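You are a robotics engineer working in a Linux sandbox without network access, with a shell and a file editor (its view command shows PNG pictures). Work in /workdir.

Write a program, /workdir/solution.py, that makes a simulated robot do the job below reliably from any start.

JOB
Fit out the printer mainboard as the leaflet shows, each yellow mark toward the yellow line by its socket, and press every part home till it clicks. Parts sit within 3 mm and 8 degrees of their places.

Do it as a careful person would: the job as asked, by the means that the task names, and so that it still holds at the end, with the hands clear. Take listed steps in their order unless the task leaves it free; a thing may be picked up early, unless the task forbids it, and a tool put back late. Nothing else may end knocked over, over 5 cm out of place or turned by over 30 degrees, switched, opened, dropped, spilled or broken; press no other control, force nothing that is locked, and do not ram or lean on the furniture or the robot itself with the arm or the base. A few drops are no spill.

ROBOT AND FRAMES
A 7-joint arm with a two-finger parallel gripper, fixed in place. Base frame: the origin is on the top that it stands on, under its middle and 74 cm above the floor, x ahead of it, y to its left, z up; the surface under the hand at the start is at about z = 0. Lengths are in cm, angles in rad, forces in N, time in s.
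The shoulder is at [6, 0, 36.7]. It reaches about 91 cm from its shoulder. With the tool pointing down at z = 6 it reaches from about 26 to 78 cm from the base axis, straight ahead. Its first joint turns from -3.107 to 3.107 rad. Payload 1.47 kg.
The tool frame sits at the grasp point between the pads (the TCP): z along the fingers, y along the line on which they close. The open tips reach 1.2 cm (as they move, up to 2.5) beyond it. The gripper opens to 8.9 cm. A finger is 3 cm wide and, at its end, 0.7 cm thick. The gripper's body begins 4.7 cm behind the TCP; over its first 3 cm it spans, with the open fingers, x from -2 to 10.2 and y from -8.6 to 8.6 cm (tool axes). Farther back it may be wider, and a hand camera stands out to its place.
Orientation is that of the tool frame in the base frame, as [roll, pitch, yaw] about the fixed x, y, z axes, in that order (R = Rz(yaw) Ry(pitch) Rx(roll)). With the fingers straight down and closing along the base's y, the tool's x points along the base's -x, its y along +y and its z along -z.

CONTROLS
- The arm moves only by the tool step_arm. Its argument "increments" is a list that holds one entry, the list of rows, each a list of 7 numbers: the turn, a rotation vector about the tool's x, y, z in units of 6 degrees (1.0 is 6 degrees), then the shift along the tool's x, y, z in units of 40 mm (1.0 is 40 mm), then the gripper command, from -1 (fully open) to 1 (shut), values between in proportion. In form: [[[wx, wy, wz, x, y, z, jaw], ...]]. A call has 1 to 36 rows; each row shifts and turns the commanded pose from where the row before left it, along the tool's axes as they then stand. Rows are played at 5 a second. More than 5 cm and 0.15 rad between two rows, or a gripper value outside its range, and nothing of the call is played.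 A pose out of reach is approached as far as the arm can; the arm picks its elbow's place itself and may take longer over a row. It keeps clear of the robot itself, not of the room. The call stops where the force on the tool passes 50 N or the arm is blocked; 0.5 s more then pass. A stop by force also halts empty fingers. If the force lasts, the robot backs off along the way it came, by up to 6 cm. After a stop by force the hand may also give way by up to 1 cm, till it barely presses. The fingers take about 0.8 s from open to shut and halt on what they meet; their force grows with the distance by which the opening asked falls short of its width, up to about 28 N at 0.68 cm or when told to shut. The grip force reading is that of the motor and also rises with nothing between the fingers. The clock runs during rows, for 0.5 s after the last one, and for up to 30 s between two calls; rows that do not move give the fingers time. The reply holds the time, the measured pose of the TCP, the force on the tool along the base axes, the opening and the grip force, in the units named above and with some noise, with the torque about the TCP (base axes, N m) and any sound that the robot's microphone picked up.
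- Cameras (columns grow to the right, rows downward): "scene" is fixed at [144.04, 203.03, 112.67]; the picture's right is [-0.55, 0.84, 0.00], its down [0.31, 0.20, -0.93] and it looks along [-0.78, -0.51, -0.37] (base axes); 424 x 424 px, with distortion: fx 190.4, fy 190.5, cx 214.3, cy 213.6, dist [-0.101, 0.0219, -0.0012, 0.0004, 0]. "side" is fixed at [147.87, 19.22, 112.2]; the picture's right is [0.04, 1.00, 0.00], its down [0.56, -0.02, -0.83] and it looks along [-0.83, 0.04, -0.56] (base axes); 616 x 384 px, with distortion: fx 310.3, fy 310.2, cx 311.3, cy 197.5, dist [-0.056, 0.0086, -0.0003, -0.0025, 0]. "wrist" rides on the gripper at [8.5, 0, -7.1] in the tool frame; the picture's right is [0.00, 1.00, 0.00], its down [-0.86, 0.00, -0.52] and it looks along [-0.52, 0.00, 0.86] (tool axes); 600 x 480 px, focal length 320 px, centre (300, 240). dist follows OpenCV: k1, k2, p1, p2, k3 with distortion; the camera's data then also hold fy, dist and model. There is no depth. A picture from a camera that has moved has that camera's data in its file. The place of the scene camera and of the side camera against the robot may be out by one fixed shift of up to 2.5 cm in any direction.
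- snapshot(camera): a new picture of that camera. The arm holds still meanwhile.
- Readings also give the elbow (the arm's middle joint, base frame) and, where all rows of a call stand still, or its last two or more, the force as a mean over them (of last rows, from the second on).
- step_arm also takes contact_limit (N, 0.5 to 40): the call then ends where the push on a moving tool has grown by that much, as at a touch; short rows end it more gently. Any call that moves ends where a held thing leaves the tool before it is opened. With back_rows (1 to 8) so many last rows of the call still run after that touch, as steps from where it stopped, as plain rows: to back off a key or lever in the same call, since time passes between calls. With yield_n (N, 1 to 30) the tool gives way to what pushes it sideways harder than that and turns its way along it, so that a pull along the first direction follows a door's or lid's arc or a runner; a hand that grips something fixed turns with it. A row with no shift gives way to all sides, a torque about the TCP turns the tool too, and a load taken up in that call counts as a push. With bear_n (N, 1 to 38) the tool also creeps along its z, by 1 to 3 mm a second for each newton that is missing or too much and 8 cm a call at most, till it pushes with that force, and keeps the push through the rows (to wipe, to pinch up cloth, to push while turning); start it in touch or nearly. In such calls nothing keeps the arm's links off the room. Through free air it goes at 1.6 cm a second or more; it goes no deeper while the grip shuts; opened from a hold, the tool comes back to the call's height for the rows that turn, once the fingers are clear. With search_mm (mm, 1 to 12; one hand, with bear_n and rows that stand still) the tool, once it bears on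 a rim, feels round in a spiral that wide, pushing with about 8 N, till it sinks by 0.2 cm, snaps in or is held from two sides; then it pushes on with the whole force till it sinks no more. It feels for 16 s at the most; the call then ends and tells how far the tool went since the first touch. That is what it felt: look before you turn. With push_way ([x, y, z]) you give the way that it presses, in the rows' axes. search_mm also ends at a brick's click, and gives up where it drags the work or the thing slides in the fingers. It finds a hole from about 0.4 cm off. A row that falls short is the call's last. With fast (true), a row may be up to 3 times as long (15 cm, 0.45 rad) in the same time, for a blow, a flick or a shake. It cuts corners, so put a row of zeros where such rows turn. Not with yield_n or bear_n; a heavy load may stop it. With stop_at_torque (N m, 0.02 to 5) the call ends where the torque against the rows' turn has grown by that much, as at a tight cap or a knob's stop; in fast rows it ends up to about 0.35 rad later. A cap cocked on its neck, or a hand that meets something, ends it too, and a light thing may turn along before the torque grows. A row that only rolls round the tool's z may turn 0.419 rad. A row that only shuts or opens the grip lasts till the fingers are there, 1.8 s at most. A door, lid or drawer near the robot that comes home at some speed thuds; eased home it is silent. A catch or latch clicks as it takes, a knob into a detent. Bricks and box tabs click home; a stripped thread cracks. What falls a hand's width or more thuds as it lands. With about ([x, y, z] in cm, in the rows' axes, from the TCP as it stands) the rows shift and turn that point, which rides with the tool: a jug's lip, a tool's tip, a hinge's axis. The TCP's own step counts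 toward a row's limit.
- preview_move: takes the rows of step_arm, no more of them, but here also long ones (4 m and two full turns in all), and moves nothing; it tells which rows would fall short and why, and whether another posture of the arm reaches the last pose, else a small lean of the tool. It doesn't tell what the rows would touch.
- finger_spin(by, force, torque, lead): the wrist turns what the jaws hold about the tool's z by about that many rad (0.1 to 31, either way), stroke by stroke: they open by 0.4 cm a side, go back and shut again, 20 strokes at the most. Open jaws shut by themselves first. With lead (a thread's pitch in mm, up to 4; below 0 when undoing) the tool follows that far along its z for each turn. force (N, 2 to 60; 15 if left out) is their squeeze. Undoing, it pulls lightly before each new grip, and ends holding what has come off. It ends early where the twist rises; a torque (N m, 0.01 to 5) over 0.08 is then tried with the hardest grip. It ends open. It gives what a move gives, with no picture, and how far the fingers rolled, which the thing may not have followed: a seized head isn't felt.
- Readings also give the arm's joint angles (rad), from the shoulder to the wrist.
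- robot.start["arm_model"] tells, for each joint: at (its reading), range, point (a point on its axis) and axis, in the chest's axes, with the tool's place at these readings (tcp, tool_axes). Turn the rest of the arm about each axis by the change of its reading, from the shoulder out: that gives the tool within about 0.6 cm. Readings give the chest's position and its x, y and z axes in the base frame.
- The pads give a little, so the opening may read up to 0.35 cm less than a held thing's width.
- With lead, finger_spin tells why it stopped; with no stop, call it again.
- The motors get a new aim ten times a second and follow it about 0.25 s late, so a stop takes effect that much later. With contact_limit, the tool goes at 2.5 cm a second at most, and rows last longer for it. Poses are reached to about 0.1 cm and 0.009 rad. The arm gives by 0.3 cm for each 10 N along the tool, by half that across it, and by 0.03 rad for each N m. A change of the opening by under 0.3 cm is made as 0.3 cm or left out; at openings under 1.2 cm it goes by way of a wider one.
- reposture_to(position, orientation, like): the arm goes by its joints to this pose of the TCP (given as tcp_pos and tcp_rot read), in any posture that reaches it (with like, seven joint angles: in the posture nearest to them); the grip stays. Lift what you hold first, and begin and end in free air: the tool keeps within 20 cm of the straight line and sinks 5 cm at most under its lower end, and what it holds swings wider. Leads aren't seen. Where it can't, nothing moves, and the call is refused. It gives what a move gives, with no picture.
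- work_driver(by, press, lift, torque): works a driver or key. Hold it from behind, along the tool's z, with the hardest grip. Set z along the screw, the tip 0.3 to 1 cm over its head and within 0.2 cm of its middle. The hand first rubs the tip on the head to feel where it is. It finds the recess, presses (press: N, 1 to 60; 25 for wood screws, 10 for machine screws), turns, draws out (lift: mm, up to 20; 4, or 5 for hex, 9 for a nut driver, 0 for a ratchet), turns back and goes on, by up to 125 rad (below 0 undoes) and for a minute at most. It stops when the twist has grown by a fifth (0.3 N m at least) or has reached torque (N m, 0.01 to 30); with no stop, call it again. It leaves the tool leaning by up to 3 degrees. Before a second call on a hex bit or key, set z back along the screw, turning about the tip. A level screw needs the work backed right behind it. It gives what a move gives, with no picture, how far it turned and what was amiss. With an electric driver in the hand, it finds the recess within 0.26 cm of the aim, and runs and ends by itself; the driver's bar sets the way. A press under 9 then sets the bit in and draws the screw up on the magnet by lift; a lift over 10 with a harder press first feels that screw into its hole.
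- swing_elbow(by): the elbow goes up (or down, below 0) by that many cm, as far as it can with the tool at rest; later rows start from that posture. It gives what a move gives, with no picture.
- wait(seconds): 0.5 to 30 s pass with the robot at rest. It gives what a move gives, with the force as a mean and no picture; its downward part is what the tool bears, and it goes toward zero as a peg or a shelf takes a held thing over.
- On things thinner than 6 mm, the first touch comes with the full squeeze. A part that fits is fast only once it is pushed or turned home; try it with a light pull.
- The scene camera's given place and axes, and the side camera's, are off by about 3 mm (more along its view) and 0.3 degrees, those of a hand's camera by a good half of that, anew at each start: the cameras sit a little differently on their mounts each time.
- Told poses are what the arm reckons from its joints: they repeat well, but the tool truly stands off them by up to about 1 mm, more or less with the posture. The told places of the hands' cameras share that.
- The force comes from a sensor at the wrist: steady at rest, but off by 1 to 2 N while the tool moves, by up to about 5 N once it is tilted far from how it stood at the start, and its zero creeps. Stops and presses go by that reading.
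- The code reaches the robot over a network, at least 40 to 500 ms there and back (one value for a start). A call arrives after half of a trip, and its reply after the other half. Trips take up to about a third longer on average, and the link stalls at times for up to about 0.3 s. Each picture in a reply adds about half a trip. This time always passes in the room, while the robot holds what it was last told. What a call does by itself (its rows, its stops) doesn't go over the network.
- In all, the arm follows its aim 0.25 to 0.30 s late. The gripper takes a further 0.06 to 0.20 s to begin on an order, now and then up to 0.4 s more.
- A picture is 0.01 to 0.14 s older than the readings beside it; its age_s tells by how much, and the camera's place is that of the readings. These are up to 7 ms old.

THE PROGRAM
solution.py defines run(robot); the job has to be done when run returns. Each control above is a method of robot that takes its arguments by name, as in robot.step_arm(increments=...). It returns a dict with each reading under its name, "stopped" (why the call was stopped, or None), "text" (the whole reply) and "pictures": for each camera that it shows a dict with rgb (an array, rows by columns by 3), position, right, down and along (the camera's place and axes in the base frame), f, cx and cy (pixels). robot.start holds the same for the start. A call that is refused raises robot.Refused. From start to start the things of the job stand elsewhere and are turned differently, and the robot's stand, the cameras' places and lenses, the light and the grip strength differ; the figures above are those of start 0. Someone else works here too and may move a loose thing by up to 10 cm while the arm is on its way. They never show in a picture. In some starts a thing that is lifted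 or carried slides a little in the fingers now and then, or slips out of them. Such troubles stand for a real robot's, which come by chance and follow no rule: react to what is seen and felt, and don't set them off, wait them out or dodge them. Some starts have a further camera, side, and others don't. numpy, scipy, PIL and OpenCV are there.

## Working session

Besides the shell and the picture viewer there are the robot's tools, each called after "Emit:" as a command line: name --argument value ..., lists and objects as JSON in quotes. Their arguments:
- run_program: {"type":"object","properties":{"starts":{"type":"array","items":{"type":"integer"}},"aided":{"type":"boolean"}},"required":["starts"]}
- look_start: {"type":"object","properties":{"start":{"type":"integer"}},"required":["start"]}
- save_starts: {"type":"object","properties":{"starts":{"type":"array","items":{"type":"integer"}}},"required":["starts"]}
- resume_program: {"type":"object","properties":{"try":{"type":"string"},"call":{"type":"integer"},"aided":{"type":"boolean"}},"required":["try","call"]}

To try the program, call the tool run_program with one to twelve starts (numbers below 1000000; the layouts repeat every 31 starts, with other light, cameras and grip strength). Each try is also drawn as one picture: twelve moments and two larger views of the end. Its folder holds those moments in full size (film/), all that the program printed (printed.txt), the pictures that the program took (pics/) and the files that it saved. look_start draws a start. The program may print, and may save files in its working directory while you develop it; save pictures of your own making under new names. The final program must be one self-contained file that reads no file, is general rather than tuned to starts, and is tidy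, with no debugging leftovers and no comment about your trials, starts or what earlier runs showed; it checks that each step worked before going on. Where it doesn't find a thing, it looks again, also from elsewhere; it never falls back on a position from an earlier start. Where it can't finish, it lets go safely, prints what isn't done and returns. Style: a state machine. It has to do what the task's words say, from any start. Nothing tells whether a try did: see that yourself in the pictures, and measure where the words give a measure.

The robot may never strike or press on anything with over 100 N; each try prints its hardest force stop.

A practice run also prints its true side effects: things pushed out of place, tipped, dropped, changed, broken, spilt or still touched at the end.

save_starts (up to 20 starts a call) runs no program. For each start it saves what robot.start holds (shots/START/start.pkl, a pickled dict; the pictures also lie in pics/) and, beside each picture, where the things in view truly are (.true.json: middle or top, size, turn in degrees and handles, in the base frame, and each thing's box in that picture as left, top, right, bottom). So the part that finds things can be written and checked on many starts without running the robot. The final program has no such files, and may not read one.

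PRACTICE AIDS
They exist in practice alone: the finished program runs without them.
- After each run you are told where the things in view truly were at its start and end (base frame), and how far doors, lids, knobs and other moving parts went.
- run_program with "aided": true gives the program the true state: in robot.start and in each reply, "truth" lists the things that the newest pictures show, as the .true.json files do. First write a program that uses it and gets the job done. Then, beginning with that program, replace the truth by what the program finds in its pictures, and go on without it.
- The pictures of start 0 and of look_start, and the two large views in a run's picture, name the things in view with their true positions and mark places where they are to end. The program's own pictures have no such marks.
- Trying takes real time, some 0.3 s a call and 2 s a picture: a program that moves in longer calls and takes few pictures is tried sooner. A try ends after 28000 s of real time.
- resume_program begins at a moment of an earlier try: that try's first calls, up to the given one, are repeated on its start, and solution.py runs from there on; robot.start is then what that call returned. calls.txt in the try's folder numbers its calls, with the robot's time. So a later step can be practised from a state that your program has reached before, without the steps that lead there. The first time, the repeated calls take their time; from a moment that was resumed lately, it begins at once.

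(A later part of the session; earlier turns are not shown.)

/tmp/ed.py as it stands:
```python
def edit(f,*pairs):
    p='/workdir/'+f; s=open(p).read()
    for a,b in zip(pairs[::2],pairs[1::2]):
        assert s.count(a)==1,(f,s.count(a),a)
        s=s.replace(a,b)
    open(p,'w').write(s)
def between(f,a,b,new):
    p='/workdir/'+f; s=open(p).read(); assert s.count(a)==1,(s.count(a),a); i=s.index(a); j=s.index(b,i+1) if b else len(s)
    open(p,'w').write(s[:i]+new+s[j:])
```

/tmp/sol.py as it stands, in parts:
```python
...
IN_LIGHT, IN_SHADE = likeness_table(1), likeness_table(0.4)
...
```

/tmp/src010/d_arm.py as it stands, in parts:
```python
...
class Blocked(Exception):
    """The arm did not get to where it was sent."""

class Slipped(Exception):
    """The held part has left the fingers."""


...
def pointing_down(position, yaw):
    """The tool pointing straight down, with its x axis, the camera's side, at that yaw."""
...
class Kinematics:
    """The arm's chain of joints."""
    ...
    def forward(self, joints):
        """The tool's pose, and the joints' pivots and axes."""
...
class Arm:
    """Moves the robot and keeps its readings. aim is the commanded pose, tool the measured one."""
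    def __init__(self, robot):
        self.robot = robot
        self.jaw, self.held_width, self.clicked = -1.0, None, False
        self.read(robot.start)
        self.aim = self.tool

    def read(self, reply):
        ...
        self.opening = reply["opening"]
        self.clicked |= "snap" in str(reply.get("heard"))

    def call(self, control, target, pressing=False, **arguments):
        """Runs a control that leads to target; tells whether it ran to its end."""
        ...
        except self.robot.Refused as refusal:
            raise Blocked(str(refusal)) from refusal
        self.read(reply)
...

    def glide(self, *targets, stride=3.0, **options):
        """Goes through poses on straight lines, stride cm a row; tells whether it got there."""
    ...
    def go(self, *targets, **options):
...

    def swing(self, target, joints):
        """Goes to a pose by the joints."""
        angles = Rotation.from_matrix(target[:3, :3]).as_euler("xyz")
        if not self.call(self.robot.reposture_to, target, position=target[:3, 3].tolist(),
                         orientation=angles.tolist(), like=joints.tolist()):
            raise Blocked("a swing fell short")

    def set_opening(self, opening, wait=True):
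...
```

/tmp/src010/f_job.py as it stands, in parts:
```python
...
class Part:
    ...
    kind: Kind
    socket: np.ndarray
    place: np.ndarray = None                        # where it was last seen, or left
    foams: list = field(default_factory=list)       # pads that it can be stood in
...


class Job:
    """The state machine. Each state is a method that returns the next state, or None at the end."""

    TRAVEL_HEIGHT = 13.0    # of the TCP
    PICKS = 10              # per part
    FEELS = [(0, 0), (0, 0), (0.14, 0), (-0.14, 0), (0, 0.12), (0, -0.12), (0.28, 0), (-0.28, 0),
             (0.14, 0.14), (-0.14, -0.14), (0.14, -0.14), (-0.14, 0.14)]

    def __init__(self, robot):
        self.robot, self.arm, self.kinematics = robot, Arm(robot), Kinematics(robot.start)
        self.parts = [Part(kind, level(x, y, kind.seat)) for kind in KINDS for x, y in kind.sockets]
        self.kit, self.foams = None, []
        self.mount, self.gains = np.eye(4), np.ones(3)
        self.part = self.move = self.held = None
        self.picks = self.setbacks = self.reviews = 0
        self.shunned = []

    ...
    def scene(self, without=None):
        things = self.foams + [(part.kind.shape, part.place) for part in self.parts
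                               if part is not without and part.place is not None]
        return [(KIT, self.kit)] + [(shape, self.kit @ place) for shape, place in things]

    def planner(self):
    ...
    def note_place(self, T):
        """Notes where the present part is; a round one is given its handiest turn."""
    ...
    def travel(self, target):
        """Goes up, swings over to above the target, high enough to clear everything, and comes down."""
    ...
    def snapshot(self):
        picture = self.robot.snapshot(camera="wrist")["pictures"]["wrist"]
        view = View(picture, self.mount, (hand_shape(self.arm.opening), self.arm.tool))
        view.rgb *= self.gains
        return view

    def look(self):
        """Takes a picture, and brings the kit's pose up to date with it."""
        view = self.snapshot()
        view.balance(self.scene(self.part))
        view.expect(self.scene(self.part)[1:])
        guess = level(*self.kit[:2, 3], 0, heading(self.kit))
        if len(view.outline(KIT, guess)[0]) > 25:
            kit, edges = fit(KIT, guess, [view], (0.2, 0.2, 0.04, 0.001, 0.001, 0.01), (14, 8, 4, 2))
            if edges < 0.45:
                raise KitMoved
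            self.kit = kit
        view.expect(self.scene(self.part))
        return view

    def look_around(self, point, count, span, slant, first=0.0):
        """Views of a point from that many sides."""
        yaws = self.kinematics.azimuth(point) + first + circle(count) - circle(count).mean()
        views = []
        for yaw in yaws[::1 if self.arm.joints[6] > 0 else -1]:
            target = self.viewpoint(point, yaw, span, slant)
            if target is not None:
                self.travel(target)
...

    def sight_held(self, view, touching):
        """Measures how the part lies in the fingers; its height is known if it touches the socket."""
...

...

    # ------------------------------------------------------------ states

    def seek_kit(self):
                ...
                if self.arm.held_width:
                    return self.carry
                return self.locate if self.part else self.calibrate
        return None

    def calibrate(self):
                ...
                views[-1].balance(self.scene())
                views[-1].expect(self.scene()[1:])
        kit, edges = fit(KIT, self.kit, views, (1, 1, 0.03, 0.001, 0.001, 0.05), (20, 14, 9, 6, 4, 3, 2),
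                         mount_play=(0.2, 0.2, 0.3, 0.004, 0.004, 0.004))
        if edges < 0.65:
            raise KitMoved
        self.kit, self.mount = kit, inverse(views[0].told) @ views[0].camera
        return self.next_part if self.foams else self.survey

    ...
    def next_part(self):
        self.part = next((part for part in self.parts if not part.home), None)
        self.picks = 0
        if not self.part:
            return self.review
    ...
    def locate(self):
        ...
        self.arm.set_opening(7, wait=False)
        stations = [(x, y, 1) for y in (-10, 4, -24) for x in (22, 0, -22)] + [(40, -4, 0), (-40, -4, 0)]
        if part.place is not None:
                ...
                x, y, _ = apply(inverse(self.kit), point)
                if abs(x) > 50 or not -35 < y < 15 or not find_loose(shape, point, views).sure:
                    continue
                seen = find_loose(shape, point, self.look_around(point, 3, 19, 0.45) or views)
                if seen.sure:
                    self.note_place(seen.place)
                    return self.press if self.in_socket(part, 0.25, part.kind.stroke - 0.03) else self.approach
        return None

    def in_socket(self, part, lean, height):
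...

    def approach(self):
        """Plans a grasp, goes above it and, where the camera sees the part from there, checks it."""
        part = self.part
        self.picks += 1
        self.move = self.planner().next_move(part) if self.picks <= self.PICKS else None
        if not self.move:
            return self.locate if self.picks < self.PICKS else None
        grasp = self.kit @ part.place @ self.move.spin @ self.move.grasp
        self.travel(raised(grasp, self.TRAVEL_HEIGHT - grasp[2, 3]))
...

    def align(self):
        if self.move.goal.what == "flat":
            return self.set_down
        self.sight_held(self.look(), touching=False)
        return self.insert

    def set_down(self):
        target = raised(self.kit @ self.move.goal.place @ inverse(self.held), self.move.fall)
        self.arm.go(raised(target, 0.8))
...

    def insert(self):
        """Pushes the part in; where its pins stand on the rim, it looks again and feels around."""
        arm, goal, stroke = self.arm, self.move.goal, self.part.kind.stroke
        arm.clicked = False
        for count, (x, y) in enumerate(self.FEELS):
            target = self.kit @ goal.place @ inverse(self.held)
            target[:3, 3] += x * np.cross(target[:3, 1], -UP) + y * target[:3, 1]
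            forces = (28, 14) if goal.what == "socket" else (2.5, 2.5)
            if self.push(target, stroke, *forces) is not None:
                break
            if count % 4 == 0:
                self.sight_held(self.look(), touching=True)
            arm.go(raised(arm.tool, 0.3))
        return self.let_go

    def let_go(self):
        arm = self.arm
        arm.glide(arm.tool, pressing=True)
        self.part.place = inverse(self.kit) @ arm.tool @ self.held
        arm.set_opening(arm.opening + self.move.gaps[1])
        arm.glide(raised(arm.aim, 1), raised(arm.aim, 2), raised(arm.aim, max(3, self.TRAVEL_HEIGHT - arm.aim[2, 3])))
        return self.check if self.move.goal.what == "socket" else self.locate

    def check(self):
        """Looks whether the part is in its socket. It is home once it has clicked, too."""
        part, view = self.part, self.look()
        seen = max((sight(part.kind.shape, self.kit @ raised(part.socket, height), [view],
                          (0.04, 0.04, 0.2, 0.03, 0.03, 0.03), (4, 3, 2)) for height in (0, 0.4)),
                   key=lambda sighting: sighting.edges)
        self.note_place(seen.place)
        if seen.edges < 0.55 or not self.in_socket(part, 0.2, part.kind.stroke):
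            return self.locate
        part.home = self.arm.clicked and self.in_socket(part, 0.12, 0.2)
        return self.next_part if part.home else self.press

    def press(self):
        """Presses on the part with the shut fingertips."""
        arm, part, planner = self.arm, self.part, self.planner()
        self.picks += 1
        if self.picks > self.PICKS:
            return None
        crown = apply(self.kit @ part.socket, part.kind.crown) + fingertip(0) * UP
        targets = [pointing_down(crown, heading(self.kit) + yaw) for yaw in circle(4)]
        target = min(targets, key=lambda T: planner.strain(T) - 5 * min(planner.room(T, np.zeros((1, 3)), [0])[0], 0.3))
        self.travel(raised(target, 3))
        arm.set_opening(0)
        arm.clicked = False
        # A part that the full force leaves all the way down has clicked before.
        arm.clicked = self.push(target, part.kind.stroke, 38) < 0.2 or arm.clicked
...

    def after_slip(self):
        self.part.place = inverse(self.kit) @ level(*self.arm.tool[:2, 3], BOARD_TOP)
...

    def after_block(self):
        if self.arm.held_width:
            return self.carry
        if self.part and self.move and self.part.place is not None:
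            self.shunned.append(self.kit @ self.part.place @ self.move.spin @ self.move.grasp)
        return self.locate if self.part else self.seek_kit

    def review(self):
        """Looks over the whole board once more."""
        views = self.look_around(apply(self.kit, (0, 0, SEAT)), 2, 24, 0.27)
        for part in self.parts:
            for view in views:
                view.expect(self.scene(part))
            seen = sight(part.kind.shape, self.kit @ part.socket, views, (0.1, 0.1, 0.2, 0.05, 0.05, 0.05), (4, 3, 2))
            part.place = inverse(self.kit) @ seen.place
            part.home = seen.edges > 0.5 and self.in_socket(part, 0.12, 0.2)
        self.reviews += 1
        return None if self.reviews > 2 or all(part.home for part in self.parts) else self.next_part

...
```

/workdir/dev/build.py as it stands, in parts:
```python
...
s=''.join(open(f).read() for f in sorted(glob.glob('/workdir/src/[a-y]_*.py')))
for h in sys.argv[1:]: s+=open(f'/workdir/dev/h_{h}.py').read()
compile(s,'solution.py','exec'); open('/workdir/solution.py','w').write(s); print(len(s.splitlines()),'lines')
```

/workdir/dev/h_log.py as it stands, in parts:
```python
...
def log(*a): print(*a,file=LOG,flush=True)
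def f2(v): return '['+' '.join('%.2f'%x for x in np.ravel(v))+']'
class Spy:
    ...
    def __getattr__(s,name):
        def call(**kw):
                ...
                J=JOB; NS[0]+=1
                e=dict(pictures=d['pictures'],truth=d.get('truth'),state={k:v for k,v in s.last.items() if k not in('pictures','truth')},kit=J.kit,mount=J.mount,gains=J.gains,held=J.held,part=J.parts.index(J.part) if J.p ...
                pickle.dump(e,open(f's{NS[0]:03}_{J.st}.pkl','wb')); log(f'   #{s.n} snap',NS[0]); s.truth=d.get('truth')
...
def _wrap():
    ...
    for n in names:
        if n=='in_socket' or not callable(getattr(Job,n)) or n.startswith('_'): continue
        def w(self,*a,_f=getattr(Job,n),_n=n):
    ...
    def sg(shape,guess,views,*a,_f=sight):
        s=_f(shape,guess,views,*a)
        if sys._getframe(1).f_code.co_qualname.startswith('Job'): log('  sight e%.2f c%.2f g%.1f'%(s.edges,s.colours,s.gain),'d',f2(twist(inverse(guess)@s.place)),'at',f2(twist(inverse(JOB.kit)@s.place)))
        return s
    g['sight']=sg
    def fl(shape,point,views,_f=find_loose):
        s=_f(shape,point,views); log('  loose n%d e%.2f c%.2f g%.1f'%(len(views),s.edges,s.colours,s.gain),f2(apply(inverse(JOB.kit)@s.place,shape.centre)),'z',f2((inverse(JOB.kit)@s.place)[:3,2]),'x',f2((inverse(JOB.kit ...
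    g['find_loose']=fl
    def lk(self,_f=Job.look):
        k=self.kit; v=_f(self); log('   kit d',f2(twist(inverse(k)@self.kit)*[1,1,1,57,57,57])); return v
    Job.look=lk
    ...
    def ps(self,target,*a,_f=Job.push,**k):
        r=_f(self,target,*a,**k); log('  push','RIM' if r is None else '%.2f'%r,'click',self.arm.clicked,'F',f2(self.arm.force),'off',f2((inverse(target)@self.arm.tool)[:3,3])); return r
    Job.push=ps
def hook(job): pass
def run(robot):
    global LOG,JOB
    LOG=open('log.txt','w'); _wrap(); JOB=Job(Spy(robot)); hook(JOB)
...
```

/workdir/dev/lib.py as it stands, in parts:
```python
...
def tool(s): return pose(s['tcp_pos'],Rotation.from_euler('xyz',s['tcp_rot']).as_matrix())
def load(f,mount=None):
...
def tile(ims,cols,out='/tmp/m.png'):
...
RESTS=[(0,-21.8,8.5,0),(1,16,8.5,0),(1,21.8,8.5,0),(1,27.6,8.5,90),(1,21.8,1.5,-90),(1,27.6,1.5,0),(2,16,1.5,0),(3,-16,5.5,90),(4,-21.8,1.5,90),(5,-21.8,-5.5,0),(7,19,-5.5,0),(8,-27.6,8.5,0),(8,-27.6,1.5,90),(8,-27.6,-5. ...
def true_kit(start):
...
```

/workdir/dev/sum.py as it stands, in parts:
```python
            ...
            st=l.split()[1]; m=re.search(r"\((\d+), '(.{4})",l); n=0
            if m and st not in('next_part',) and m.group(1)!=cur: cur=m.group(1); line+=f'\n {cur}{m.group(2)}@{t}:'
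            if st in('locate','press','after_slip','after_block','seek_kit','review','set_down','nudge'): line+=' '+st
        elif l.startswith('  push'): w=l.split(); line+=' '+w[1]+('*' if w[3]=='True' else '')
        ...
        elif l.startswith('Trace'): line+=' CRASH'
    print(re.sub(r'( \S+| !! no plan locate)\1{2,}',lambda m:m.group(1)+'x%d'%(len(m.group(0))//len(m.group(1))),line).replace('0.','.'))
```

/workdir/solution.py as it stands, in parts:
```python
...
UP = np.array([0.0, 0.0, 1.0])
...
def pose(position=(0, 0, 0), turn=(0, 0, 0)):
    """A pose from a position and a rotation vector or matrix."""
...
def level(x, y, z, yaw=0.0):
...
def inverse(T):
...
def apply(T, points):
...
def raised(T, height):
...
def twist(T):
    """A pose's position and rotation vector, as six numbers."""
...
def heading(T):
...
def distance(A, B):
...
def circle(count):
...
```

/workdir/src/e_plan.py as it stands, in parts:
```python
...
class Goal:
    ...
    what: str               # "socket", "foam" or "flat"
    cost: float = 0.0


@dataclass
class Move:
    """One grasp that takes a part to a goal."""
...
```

```bash
cd /workdir && grep -ho "'heard': '[^']*'" runs/010_*/log.txt | sort | uniq -c; cat > /tmp/e3.py <<'E'
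import sys; sys.path.insert(0,'/workdir/dev')
from ed import *
edit('src/d_arm.py',
'''class Slipped(Exception):''','''class NoWay(Blocked):
    """The robot refused a move."""


class Slipped(Exception):''',
'raise Blocked(str(refusal))','raise NoWay(str(refusal))',
'''        self.jaw, self.held_width, self.clicked = -1.0, None, False
''','''        self.jaw, self.held_width = -1.0, None
        self.clicked = self.popped = False      # whether a part was heard going home, or coming out
''',
'''        self.clicked |= "snap" in str(reply.get("heard"))
''','''        self.clicked |= "snap" in str(reply.get("heard"))
        self.popped |= "pop" in str(reply.get("heard"))
''',
'''    def swing(self, target, joints):
        """Goes to a pose by the joints."""
        angles = Rotation.from_matrix(target[:3, :3]).as_euler("xyz")
        if not self.call(self.robot.reposture_to, target, position=target[:3, 3].tolist(),
                         orientation=angles.tolist(), like=joints.tolist()):
            raise Blocked("a swing fell short")
''','''    def swing(self, target, joints, halvings=3):
        """Goes to a pose by the joints, in several stages if the robot finds no way in one."""
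        angles = Rotation.from_matrix(target[:3, :3]).as_euler("xyz")
        try:
            if not self.call(self.robot.reposture_to, target, position=target[:3, 3].tolist(),
                             orientation=angles.tolist(), like=joints.tolist()):
                raise Blocked("a swing fell short")
        except NoWay:
            if not halvings:
                raise
            halfway = (self.joints + joints) / 2
            self.swing(self.kinematics.forward(halfway)[0], halfway, halvings - 1)
            self.swing(target, joints, halvings - 1)

    def settle(self):
        self.call(self.robot.wait, self.aim, pressing=True, seconds=0.5)
''',
'''        self.robot = robot
''','''        self.robot, self.kinematics = robot, Kinematics(robot.start)
''')
J='src/f_job.py'
edit(J,
'''        self.robot, self.arm, self.kinematics = robot, Arm(robot), Kinematics(robot.start)
''','''        self.robot, self.arm = robot, Arm(robot)
        self.kinematics = self.arm.kinematics
''',
'''        self.kit, self.foams = None, []
        self.mount, self.gains = np.eye(4), np.ones(3)
        self.part = self.move = self.held = None
''','''        self.kit, self.board, self.foams = None, np.eye(4), []
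        self.mount = inverse(self.arm.tool) @ camera_pose(robot.start["pictures"]["wrist"])
        self.gains = np.ones(3)
        self.part = self.move = None
        self.held = None                    # the part's pose in the tool frame
        self.slid = self.pressed = False
''',
'''        things = self.foams + [(part.kind.shape, part.place) for part in self.parts
                               if part is not without and part.place is not None]
        return [(KIT, self.kit)] + [(shape, self.kit @ place) for shape, place in things]
''','''        things = [(TRAY, np.eye(4)), (MAINBOARD, self.board)] + self.foams + [
            (part.kind.shape, part.place) for part in self.parts if part is not without and part.place is not None]
        return [(shape, self.kit @ place) for shape, place in things]

    def around(self, shape):
        return [thing for thing in self.scene(self.part) if thing[0] is not shape]

    def note_board(self, T):
        """Notes where the mainboard is. Goals and fitted parts share the sockets' poses, and follow."""
        self.board = inverse(self.kit) @ T
        for part in self.parts:
            part.socket[:] = self.board @ part.seat
''',
'''    socket: np.ndarray
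''','''    seat: np.ndarray                                # its socket in the mainboard's frame
    socket: np.ndarray = field(default_factory=pose)
''',
'''        picture = self.robot.snapshot(camera="wrist")["pictures"]["wrist"]
        view = View(picture, self.mount, (hand_shape(self.arm.opening), self.arm.tool))
''','''        self.arm.settle()
        picture = self.robot.snapshot(camera="wrist")["pictures"]["wrist"]
        view = View(picture, self.arm.tool, self.mount, self.arm.opening)
''',
'''                views[-1].expect(self.scene()[1:])
        kit, edges = fit(KIT, self.kit, views, (1, 1, 0.03, 0.001, 0.001, 0.05), (20, 14, 9, 6, 4, 3, 2),
                         mount_play=(0.2, 0.2, 0.3, 0.004, 0.004, 0.004))
''','''                views[-1].expect(self.around(MAINBOARD))
        board, edges = fit(MAINBOARD, self.kit, views, (1, 1, 0.03, 0.001, 0.001, 0.05),
                           (20, 14, 9, 6, 4, 3, 2), mount_play=(0.2, 0.2, 0.3, 0.005, 0.005, 0.005))
''',
'''        self.kit, self.mount = kit, inverse(views[0].told) @ views[0].camera
''','''        self.mount = inverse(views[0].tool) @ views[0].camera
        self.kit = board
        self.note_board(board)
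''',
'''        self.picks = 0
        if not self.part:''','''        self.picks, self.pressed, self.arm.clicked = 0, False, False
        if not self.part:''',
'''        stations = [(x, y, 1) for y''','''        likely = [self.kit @ T for T in [part.socket] + part.foams]
        stations = [(x, y, 1) for y''',
'''not find_loose(shape, point, views).sure''','''not find_loose(shape, point, views, likely).sure''',
'''self.look_around(point, 3, 19, 0.45) or views)''','''self.look_around(point, 3, 19, 0.45) or views, likely)''',
'''                    return self.press if self.in_socket(part, 0.25, part.kind.stroke - 0.03) else self.approach
''','''                    return self.judge
''',
'''                return self.carry
            arm.set_opening(arm.opening + move.gaps[0])''','''                self.slid = self.pressed = False
                # A part that sticks in its socket is only set straight: lifting it might lift the board.
                return self.insert if self.lodged() and move.goal.what == "socket" else self.carry
            arm.set_opening(arm.opening + move.gaps[0])''',
'''            part.home = seen.edges > 0.5 and self.in_socket(part, 0.12, 0.2)
        self.reviews += 1
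''','''            part.home = seen.sure and self.in_socket(part, 0.12, 0.25) and not self.arm.popped
        self.reviews, self.arm.popped = self.reviews + 1, False
''',
'''    def approach(self):''','''    def lodged(self):
        return self.in_socket(self.part, 0.25, self.part.kind.stroke + 0.1)

    def judge(self):
        """Decides what the part, as it has just been seen, still needs."""
        part = self.part
        if self.arm.clicked and self.in_socket(part, 0.12, 0.3):
            part.place, part.home = part.socket, True
            return self.next_part
        self.picks += 1
        if self.picks > self.PICKS:
            return None
        low = 0.25 if self.pressed else part.kind.stroke - 0.1
        return self.press if self.in_socket(part, 0.15, low) else self.approach

    def approach(self):''',
'''        self.picks += 1
        self.move = self.planner().next_move(part) if self.picks <= self.PICKS else None
        if not self.move:
            return self.locate if self.picks < self.PICKS else None
''','''        self.move = self.planner().next_move(part)
        if not self.move:
            return self.locate
''','PICKS = 10 ','PICKS = 14 ')
between(J,'    def look(self):','    def look_around','''    def look(self):
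        """Takes a picture, and brings the poses of the tray and the mainboard up to date with it."""
        view = self.snapshot()
        view.balance(self.scene(self.part))
        places, found, due = [], 0, 0
        for shape, T in self.scene()[:2]:
            view.expect(self.around(shape))
            guess = level(*T[:2, 3], 0, heading(T))
            count = len(view.outline(shape, guess)[0])
            if count > 25:
                fitted, edges = fit(shape, guess, [view], (0.2, 0.2, 0.04, 0.001, 0.001, 0.01), (14, 8, 4, 2))
                T, found, due = fitted if edges > 0.5 else T, found + edges * count, due + count
            places.append(T)
        if found < 0.45 * due:
            raise KitMoved
        self.kit = places[0]
        self.note_board(places[1])
        view.expect(self.scene(self.part))
        return view

''')
between(J,'    def sight_held(','    # ------------------------------------------------------------ states','''    def sight_held(self, view, way):
        """Looks whether the part has slid that way in the fingers, and notes it if so."""
        shape, guess = self.part.kind.shape, view.tool @ self.held
        view.expect(self.scene(self.part), IN_SHADE)
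        shifts = np.linspace(-1, 1, 41)
        turns = np.tile(guess[:3, :3], (len(shifts), 1, 1))
        gains = view.evidence(shape, turns, guess[:3, 3] + np.outer(shifts, way))[0]
        shifted = pose(shifts[(gains - 0.3 * np.abs(shifts)).argmax()] * way) @ guess
        seen = sight(shape, shifted, [view], 0.003 + 0.2 * np.r_[np.abs(way @ guess[:3, :3]), 0, 0, 0], (4, 3, 2))
        slid = seen.edges > 0.5 and distance(seen.place, guess) > 0.12
        if slid:
            self.held = inverse(view.tool) @ seen.place
        return slid

    def push(self, target, light, firm):
        """Pushes the part down, step by step, toward a tool pose; tells whether it went in.

        The force stays light as long as the part stands high and has not begun to sink.
        """
        arm, stroke = self.arm, self.part.kind.stroke
        arm.go(raised(target, stroke + (1 if self.slid else 0.5)))
        zero, inward = arm.force, self.kinematics.inward(target[:3, 3])
        arm.glide(raised(target, stroke + 0.2), stride=0.2, contact_limit=4)
        aside, force, met = np.zeros(3), np.zeros(3), None
        for depth in np.arange(arm.aim[2, 3] - target[2, 3] - 0.3, -2.4, -0.2):
            # The arm flexes outward under load, so its aim has to move inward.
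            aside += 0.008 * force * (1, 1, 0)
            before = arm.tool
            if not arm.glide(pose(aside + 0.014 * max(force[2], 0) * inward + depth * UP) @ target, pressing=True):
                break
            force, short = arm.force - zero, arm.tool[2, 3] - target[2, 3]
            if arm.clicked or short < -0.6:
                break
            if force[2] > 2.5:
                met = short if met is None else met
                stuck = met - short < 0.05 and (self.slid or short > stroke - 0.3)
                skid = max(np.hypot(*(arm.tool - before)[:2, 3]) / 0.2, np.hypot(*(arm.tool - target)[:2, 3]) / 0.4)
                if skid > 1 or force[2] > (light if stuck else firm):
                    return not stuck
        return arm.clicked or met is not None

''')
between(J,'    def align(self):','    def set_down','''    def align(self):
        """Looks at the goal, and at the part in the fingers, just before it is set in."""
        if self.move.goal.what == "flat":
            return self.set_down
        self.slid |= self.sight_held(self.look(), UP)
        return self.insert

''')
between(J,'    def insert(self):','    def let_go','''    def insert(self):
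        """Pushes the part in; where its pins stand on the rim, it looks again and feels around."""
        arm, goal = self.arm, self.move.goal
        arm.clicked = False
        for count, (x, y) in enumerate(self.FEELS):
            target = self.kit @ goal.place @ inverse(self.held)
            across = np.cross(UP, target[:3, 1])
            target[:3, 3] += x * across + y * target[:3, 1]
            if self.push(target, *self.FORCES[goal.what]):
                break
            # The touch tells the part's height, which one picture can't tell from a shift.
            misjudged = (self.kit @ goal.place - arm.tool @ self.held)[2, 3] + self.part.kind.stroke
            if self.slid or abs(misjudged) > 0.18:
                self.held, self.slid = inverse(arm.tool) @ raised(arm.tool @ self.held, misjudged), False
                self.sight_held(self.look(), across)
            elif count == 0:
                self.look()
            arm.go(raised(arm.tool, 0.3))
        return self.let_go

''')
between(J,'    def check(self):','    def after_slip','''    def check(self):
        """Looks how the part sits in its socket."""
        part, view = self.part, self.look()
        seen = max((sight(part.kind.shape, self.kit @ raised(part.socket, height), [view],
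                          (0.04, 0.04, 0.15, 0.03, 0.03, 0.03), (4, 3, 2)) for height in (0, 0.3, 0.6)),
                   key=lambda sighting: sighting.merit)
        self.note_place(seen.place)
        return self.judge if seen.sure and self.in_socket(part, 0.15, part.kind.stroke - 0.1) else self.locate

    def press(self):
        """Presses on the part with the shut fingertips."""
        arm, part, planner = self.arm, self.part, self.planner()
        crown = apply(self.kit @ part.socket, part.kind.crown) + fingertip(0) * UP
        targets = [pointing_down(crown, heading(self.kit) + yaw) for yaw in circle(4)]
        target = min(targets, key=lambda T: planner.strain(T) - 5 * min(planner.room(T, np.zeros((1, 3)), [0])[0], 0.3))
        self.travel(raised(target, 3))
        arm.set_opening(0)
        arm.clicked, self.slid, self.pressed = False, False, True
        self.push(target, *self.FORCES["press"])
        # A part that bears the full force all the way down has clicked before.
        arm.clicked |= arm.force[2] > 30 and abs(arm.tool[2, 3] - target[2, 3]) < 0.25
        arm.go(raised(arm.tool, 0.5), raised(arm.tool, self.TRAVEL_HEIGHT - arm.tool[2, 3]))
        return self.check

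''')
between(J,'    def after_block(self):','    def review','''    def after_block(self):
        """Shuns the pose that was not reached. A held part is tried once more, then taken back."""
        part, move = self.part, self.move
        if self.arm.held_width:
            self.shunned.append(self.kit @ move.goal.place @ move.grasp)
            if move.retried:
                move.goal, move.fall = Goal(part.place @ move.spin, "flat"), 0
            move.retried = True
            return self.carry
        if move:
            self.shunned.append(self.kit @ part.place @ move.spin @ move.grasp)
        return self.locate if part else self.seek_kit

''')
edit(J,'''    FEELS = [''','''    FORCES = {"foam": (2.5, 2.5), "socket": (14, 31), "press": (20, 38)}    # light and firm
    FEELS = [''',
'self.picks, self.pressed, self.arm.clicked = 0, False, False','self.move, self.picks, self.pressed, self.arm.clicked = None, 0, False, False')
edit('src/e_plan.py','''    cost: float


class Planner''','''    cost: float
    retried: bool = False


class Planner''')
edit('dev/h_log.py','kit=J.kit,','kit=J.kit,board=J.board,',
"if n=='in_socket' or","if n in('in_socket','lodged') or",
"""        k=self.kit; v=_f(self); log('   kit d',f2(twist(inverse(k)@self.kit)*[1,1,1,57,57,57])); return v""",
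"""        k=self.kit; b=k@self.board; v=_f(self); log('   kit d',f2((twist(inverse(k)@self.kit)*[1,1,1,57,57,57])[[0,1,5]]),'b',f2((twist(inverse(b)@self.kit@self.board)*[1,1,1,57,57,57])[[0,1,2,5]]))
        if self.arm.held_width and self.robot.truth:
            c=apply(v.tool@self.held,self.part.kind.shape.centre); t=min((t for t in self.robot.truth if 'centre' in t),key=lambda t:np.linalg.norm(t['centre']-c))
            log('  true',f2(v.tool[:3,:3].T@(t['centre']-c)),'tilt',t.get('tilt'))
        return v""",
"""log('  push','RIM' if r is None else '%.2f'%r,""","""log('  push',('' if r else 'RIM')+'%.2f'%(self.arm.tool-target)[2,3],""",
"""    Job.push=ps""","""    Job.push=ps
    def sh(self,view,way,_f=Job.sight_held):
        h=view.tool@self.held; r=_f(self,view,way); log('  held','%.2f'%((LAST[0].place-h)[:3,3]@way),'e%.1f'%LAST[0].edges,'SLID' if r else ''); return r
    Job.sight_held=sh""",
"        s=_f(shape,guess,views,*a)\n","        s=_f(shape,guess,views,*a); LAST[0]=s\n","NS=[0]\n","NS=[0]; LAST=[0]\n",
"def fl(shape,point,views,_f=find_loose):\n        s=_f(shape,point,views)","def fl(shape,point,views,*a,_f=find_loose):\n        s=_f(shape,point,views,*a)")
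edit('dev/sum.py',"""        elif l.startswith('  sight') and st=='align' and n==0: w=re.findall(r'-?\\d+\\.\\d+',l); line+=f' h(e{w[0]} {w[3]} {w[4]} {w[5]})'; n+=1
""","""        elif l.startswith('  held'):
            w=l.split(); line+=' h'+w[1]+('' if float(w[2][1:])>.55 else '?')+('!' if 'SLID' in l else '')
        elif l.startswith('  true'):
            w=[float(x) for x in re.findall(r'-?\\d+\\.?\\d*',l)]
            if max(map(abs,w[:3]))>.2 or w[3:]>[3]: line+=' T'+l.strip()[5:].replace(' tilt ','')
""","line+=f'\\n {cur}{m.group(2)}@{t}:'","line+=f' |{cur}:'","print(re.sub(","line+=' t'+t; print(re.sub(")
E
python3 /tmp/e3.py && python3 dev/build.py log && python3 -m pyflakes solution.py 2>/dev/null | head; cat > /tmp/t8.py <<'E'
import sys; sys.path.insert(0,'dev')
from lib import *
class R: pass
for st in (0,5,6,9,4):
    r=R(); r.start=pickle.load(open(f'shots/{st}/start.pkl','rb')); J=Job(r); J.kit=true_kit(st); J.note_board(J.kit)
    for p,(k,x,y,a) in zip([p for p in J.parts if p.kind.foam],RESTS):
        p.place=level(x,y,FOAM_TOP,np.radians(a)); p.foams=[p.place]; J.foams.append((foam_shape(p.kind),p.place))
    out=[]
    for p in J.parts:
        J.part=p
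        if not p.kind.foam: p.place=level(14,-14,1.52)@pose(turn=(np.pi,0,0))
        for _ in range(4):
            t=time.time(); m=J.planner().next_move(p)
            if not m: out.append('NONE'); break
            a,b=p.place@m.spin@m.grasp,m.goal.place@m.grasp
            if st==0 or not p.kind.foam: out.append(f"{p.kind.name[:5]} {m.goal.what} tip{apply(m.grasp,(0,0,fingertip(m.width))).round(2)} lean{np.degrees(np.arcsin([a[2,0],b[2,0]])).round()} w{m.width:.2f} fall{m.fall:.2f} c{m.cost:.1f} {time.time()-t:.1f}s")
            p.place=m.goal.place
            if m.goal.what=='socket': break
            T=settled(p.kind.shape,p.place)[0]; J.note_place(J.kit@raised(T,1.4-apply(T,p.kind.shape.surface[0])[:,2].min()))
    print(st,*out,sep='\n  ')
E
python3 /tmp/t8.py
```

```text
      1 'heard': 'pop'
     25 'heard': 'snap'
1575 lines
0
  relay socket tip[0.   0.   0.25] lean[0. 0.] w1.87 fall0.00 c0.5 0.3s
  stepp socket tip[0.   0.28 0.62] lean[0. 0.] w1.25 fall0.00 c0.8 1.0s
  stepp socket tip[0.   0.28 0.62] lean[0. 0.] w1.25 fall0.00 c0.8 0.7s
  stepp socket tip[0.   0.1  0.44] lean[0. 0.] w0.93 fall0.00 c0.9 0.7s
  stepp socket tip[0.   0.28 0.62] lean[0. 0.] w1.25 fall0.00 c0.8 0.4s
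  stepp socket tip[0.   0.28 0.62] lean[0. 0.] w1.25 fall0.00 c0.8 0.7s
  radio socket tip[-0.1   0.    0.51] lean[0. 0.] w1.01 fall0.00 c0.9 0.8s
  proce socket tip[0.1  0.   0.48] lean[0. 0.] w1.14 fall0.00 c0.7 0.6s
  blue  socket tip[ 0.   -0.    0.25] lean[0. 0.] w0.56 fall0.00 c0.5 0.3s
  red f socket tip[ 0.   -0.    0.25] lean[0. 0.] w0.56 fall0.00 c0.6 0.3s
  menu  flat tip[-0.39  0.    0.87] lean[-23.  53.] w1.80 fall0.00 c3.1 3.1s
  menu  flat tip[0.33 0.   1.29] lean[-15.  53.] w1.80 fall0.00 c2.4 1.6s
  menu  socket tip[-0.   -0.    0.24] lean[0. 0.] w1.80 fall0.00 c1.0 2.6s
  scree socket tip[0.   0.34 0.46] lean[0. 0.] w2.23 fall0.00 c0.7 0.4s
  termi socket tip[-0.09  0.    0.51] lean[15. 15.] w1.46 fall0.00 c0.9 0.3s
  termi socket tip[-0.    0.06  0.37] lean[7. 7.] w1.19 fall0.00 c0.7 0.4s
  termi socket tip[0.   0.   0.23] lean[0. 0.] w1.46 fall0.00 c0.5 0.3s
5
  menu  flat tip[-0.39  0.    0.87] lean[-23.  53.] w1.80 fall0.00 c3.1 5.5s
  menu  flat tip[0.71 0.   1.33] lean[-22.  45.] w1.80 fall0.00 c2.5 2.2s
  menu  socket tip[-0.  -0.  -0.3] lean[0. 0.] w1.80 fall0.00 c0.8 1.8s
6
  menu  flat tip[-0.39  0.    0.87] lean[-23.  52.] w1.80 fall0.00 c3.1 6.3s
  menu  flat tip[0.71 0.   1.33] lean[-23.  45.] w1.80 fall0.00 c2.3 3.2s
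  menu  socket tip[ 0.05 -0.    0.38] lean[7. 7.] w1.80 fall0.00 c1.1 2.2s
9
  menu  flat tip[-0.39  0.    0.87] lean[-22.  52.] w1.80 fall0.00 c3.1 6.1s
  menu  flat tip[0.85 0.   1.19] lean[-30.  37.] w1.80 fall0.00 c2.2 2.9s
  menu  socket tip[ 0.05 -0.    0.38] lean[7. 7.] w1.80 fall0.00 c1.1 2.2s
4
  menu  flat tip[-0.39  0.    0.87] lean[-23.  53.] w1.80 fall0.00 c3.0 3.9s
  menu  flat tip[0.33 0.   1.29] lean[-15.  53.] w1.80 fall0.00 c2.4 1.8s
  menu  socket tip[-0.   -0.    0.24] lean[0. 0.] w1.80 fall0.00 c1.0 2.2s
```

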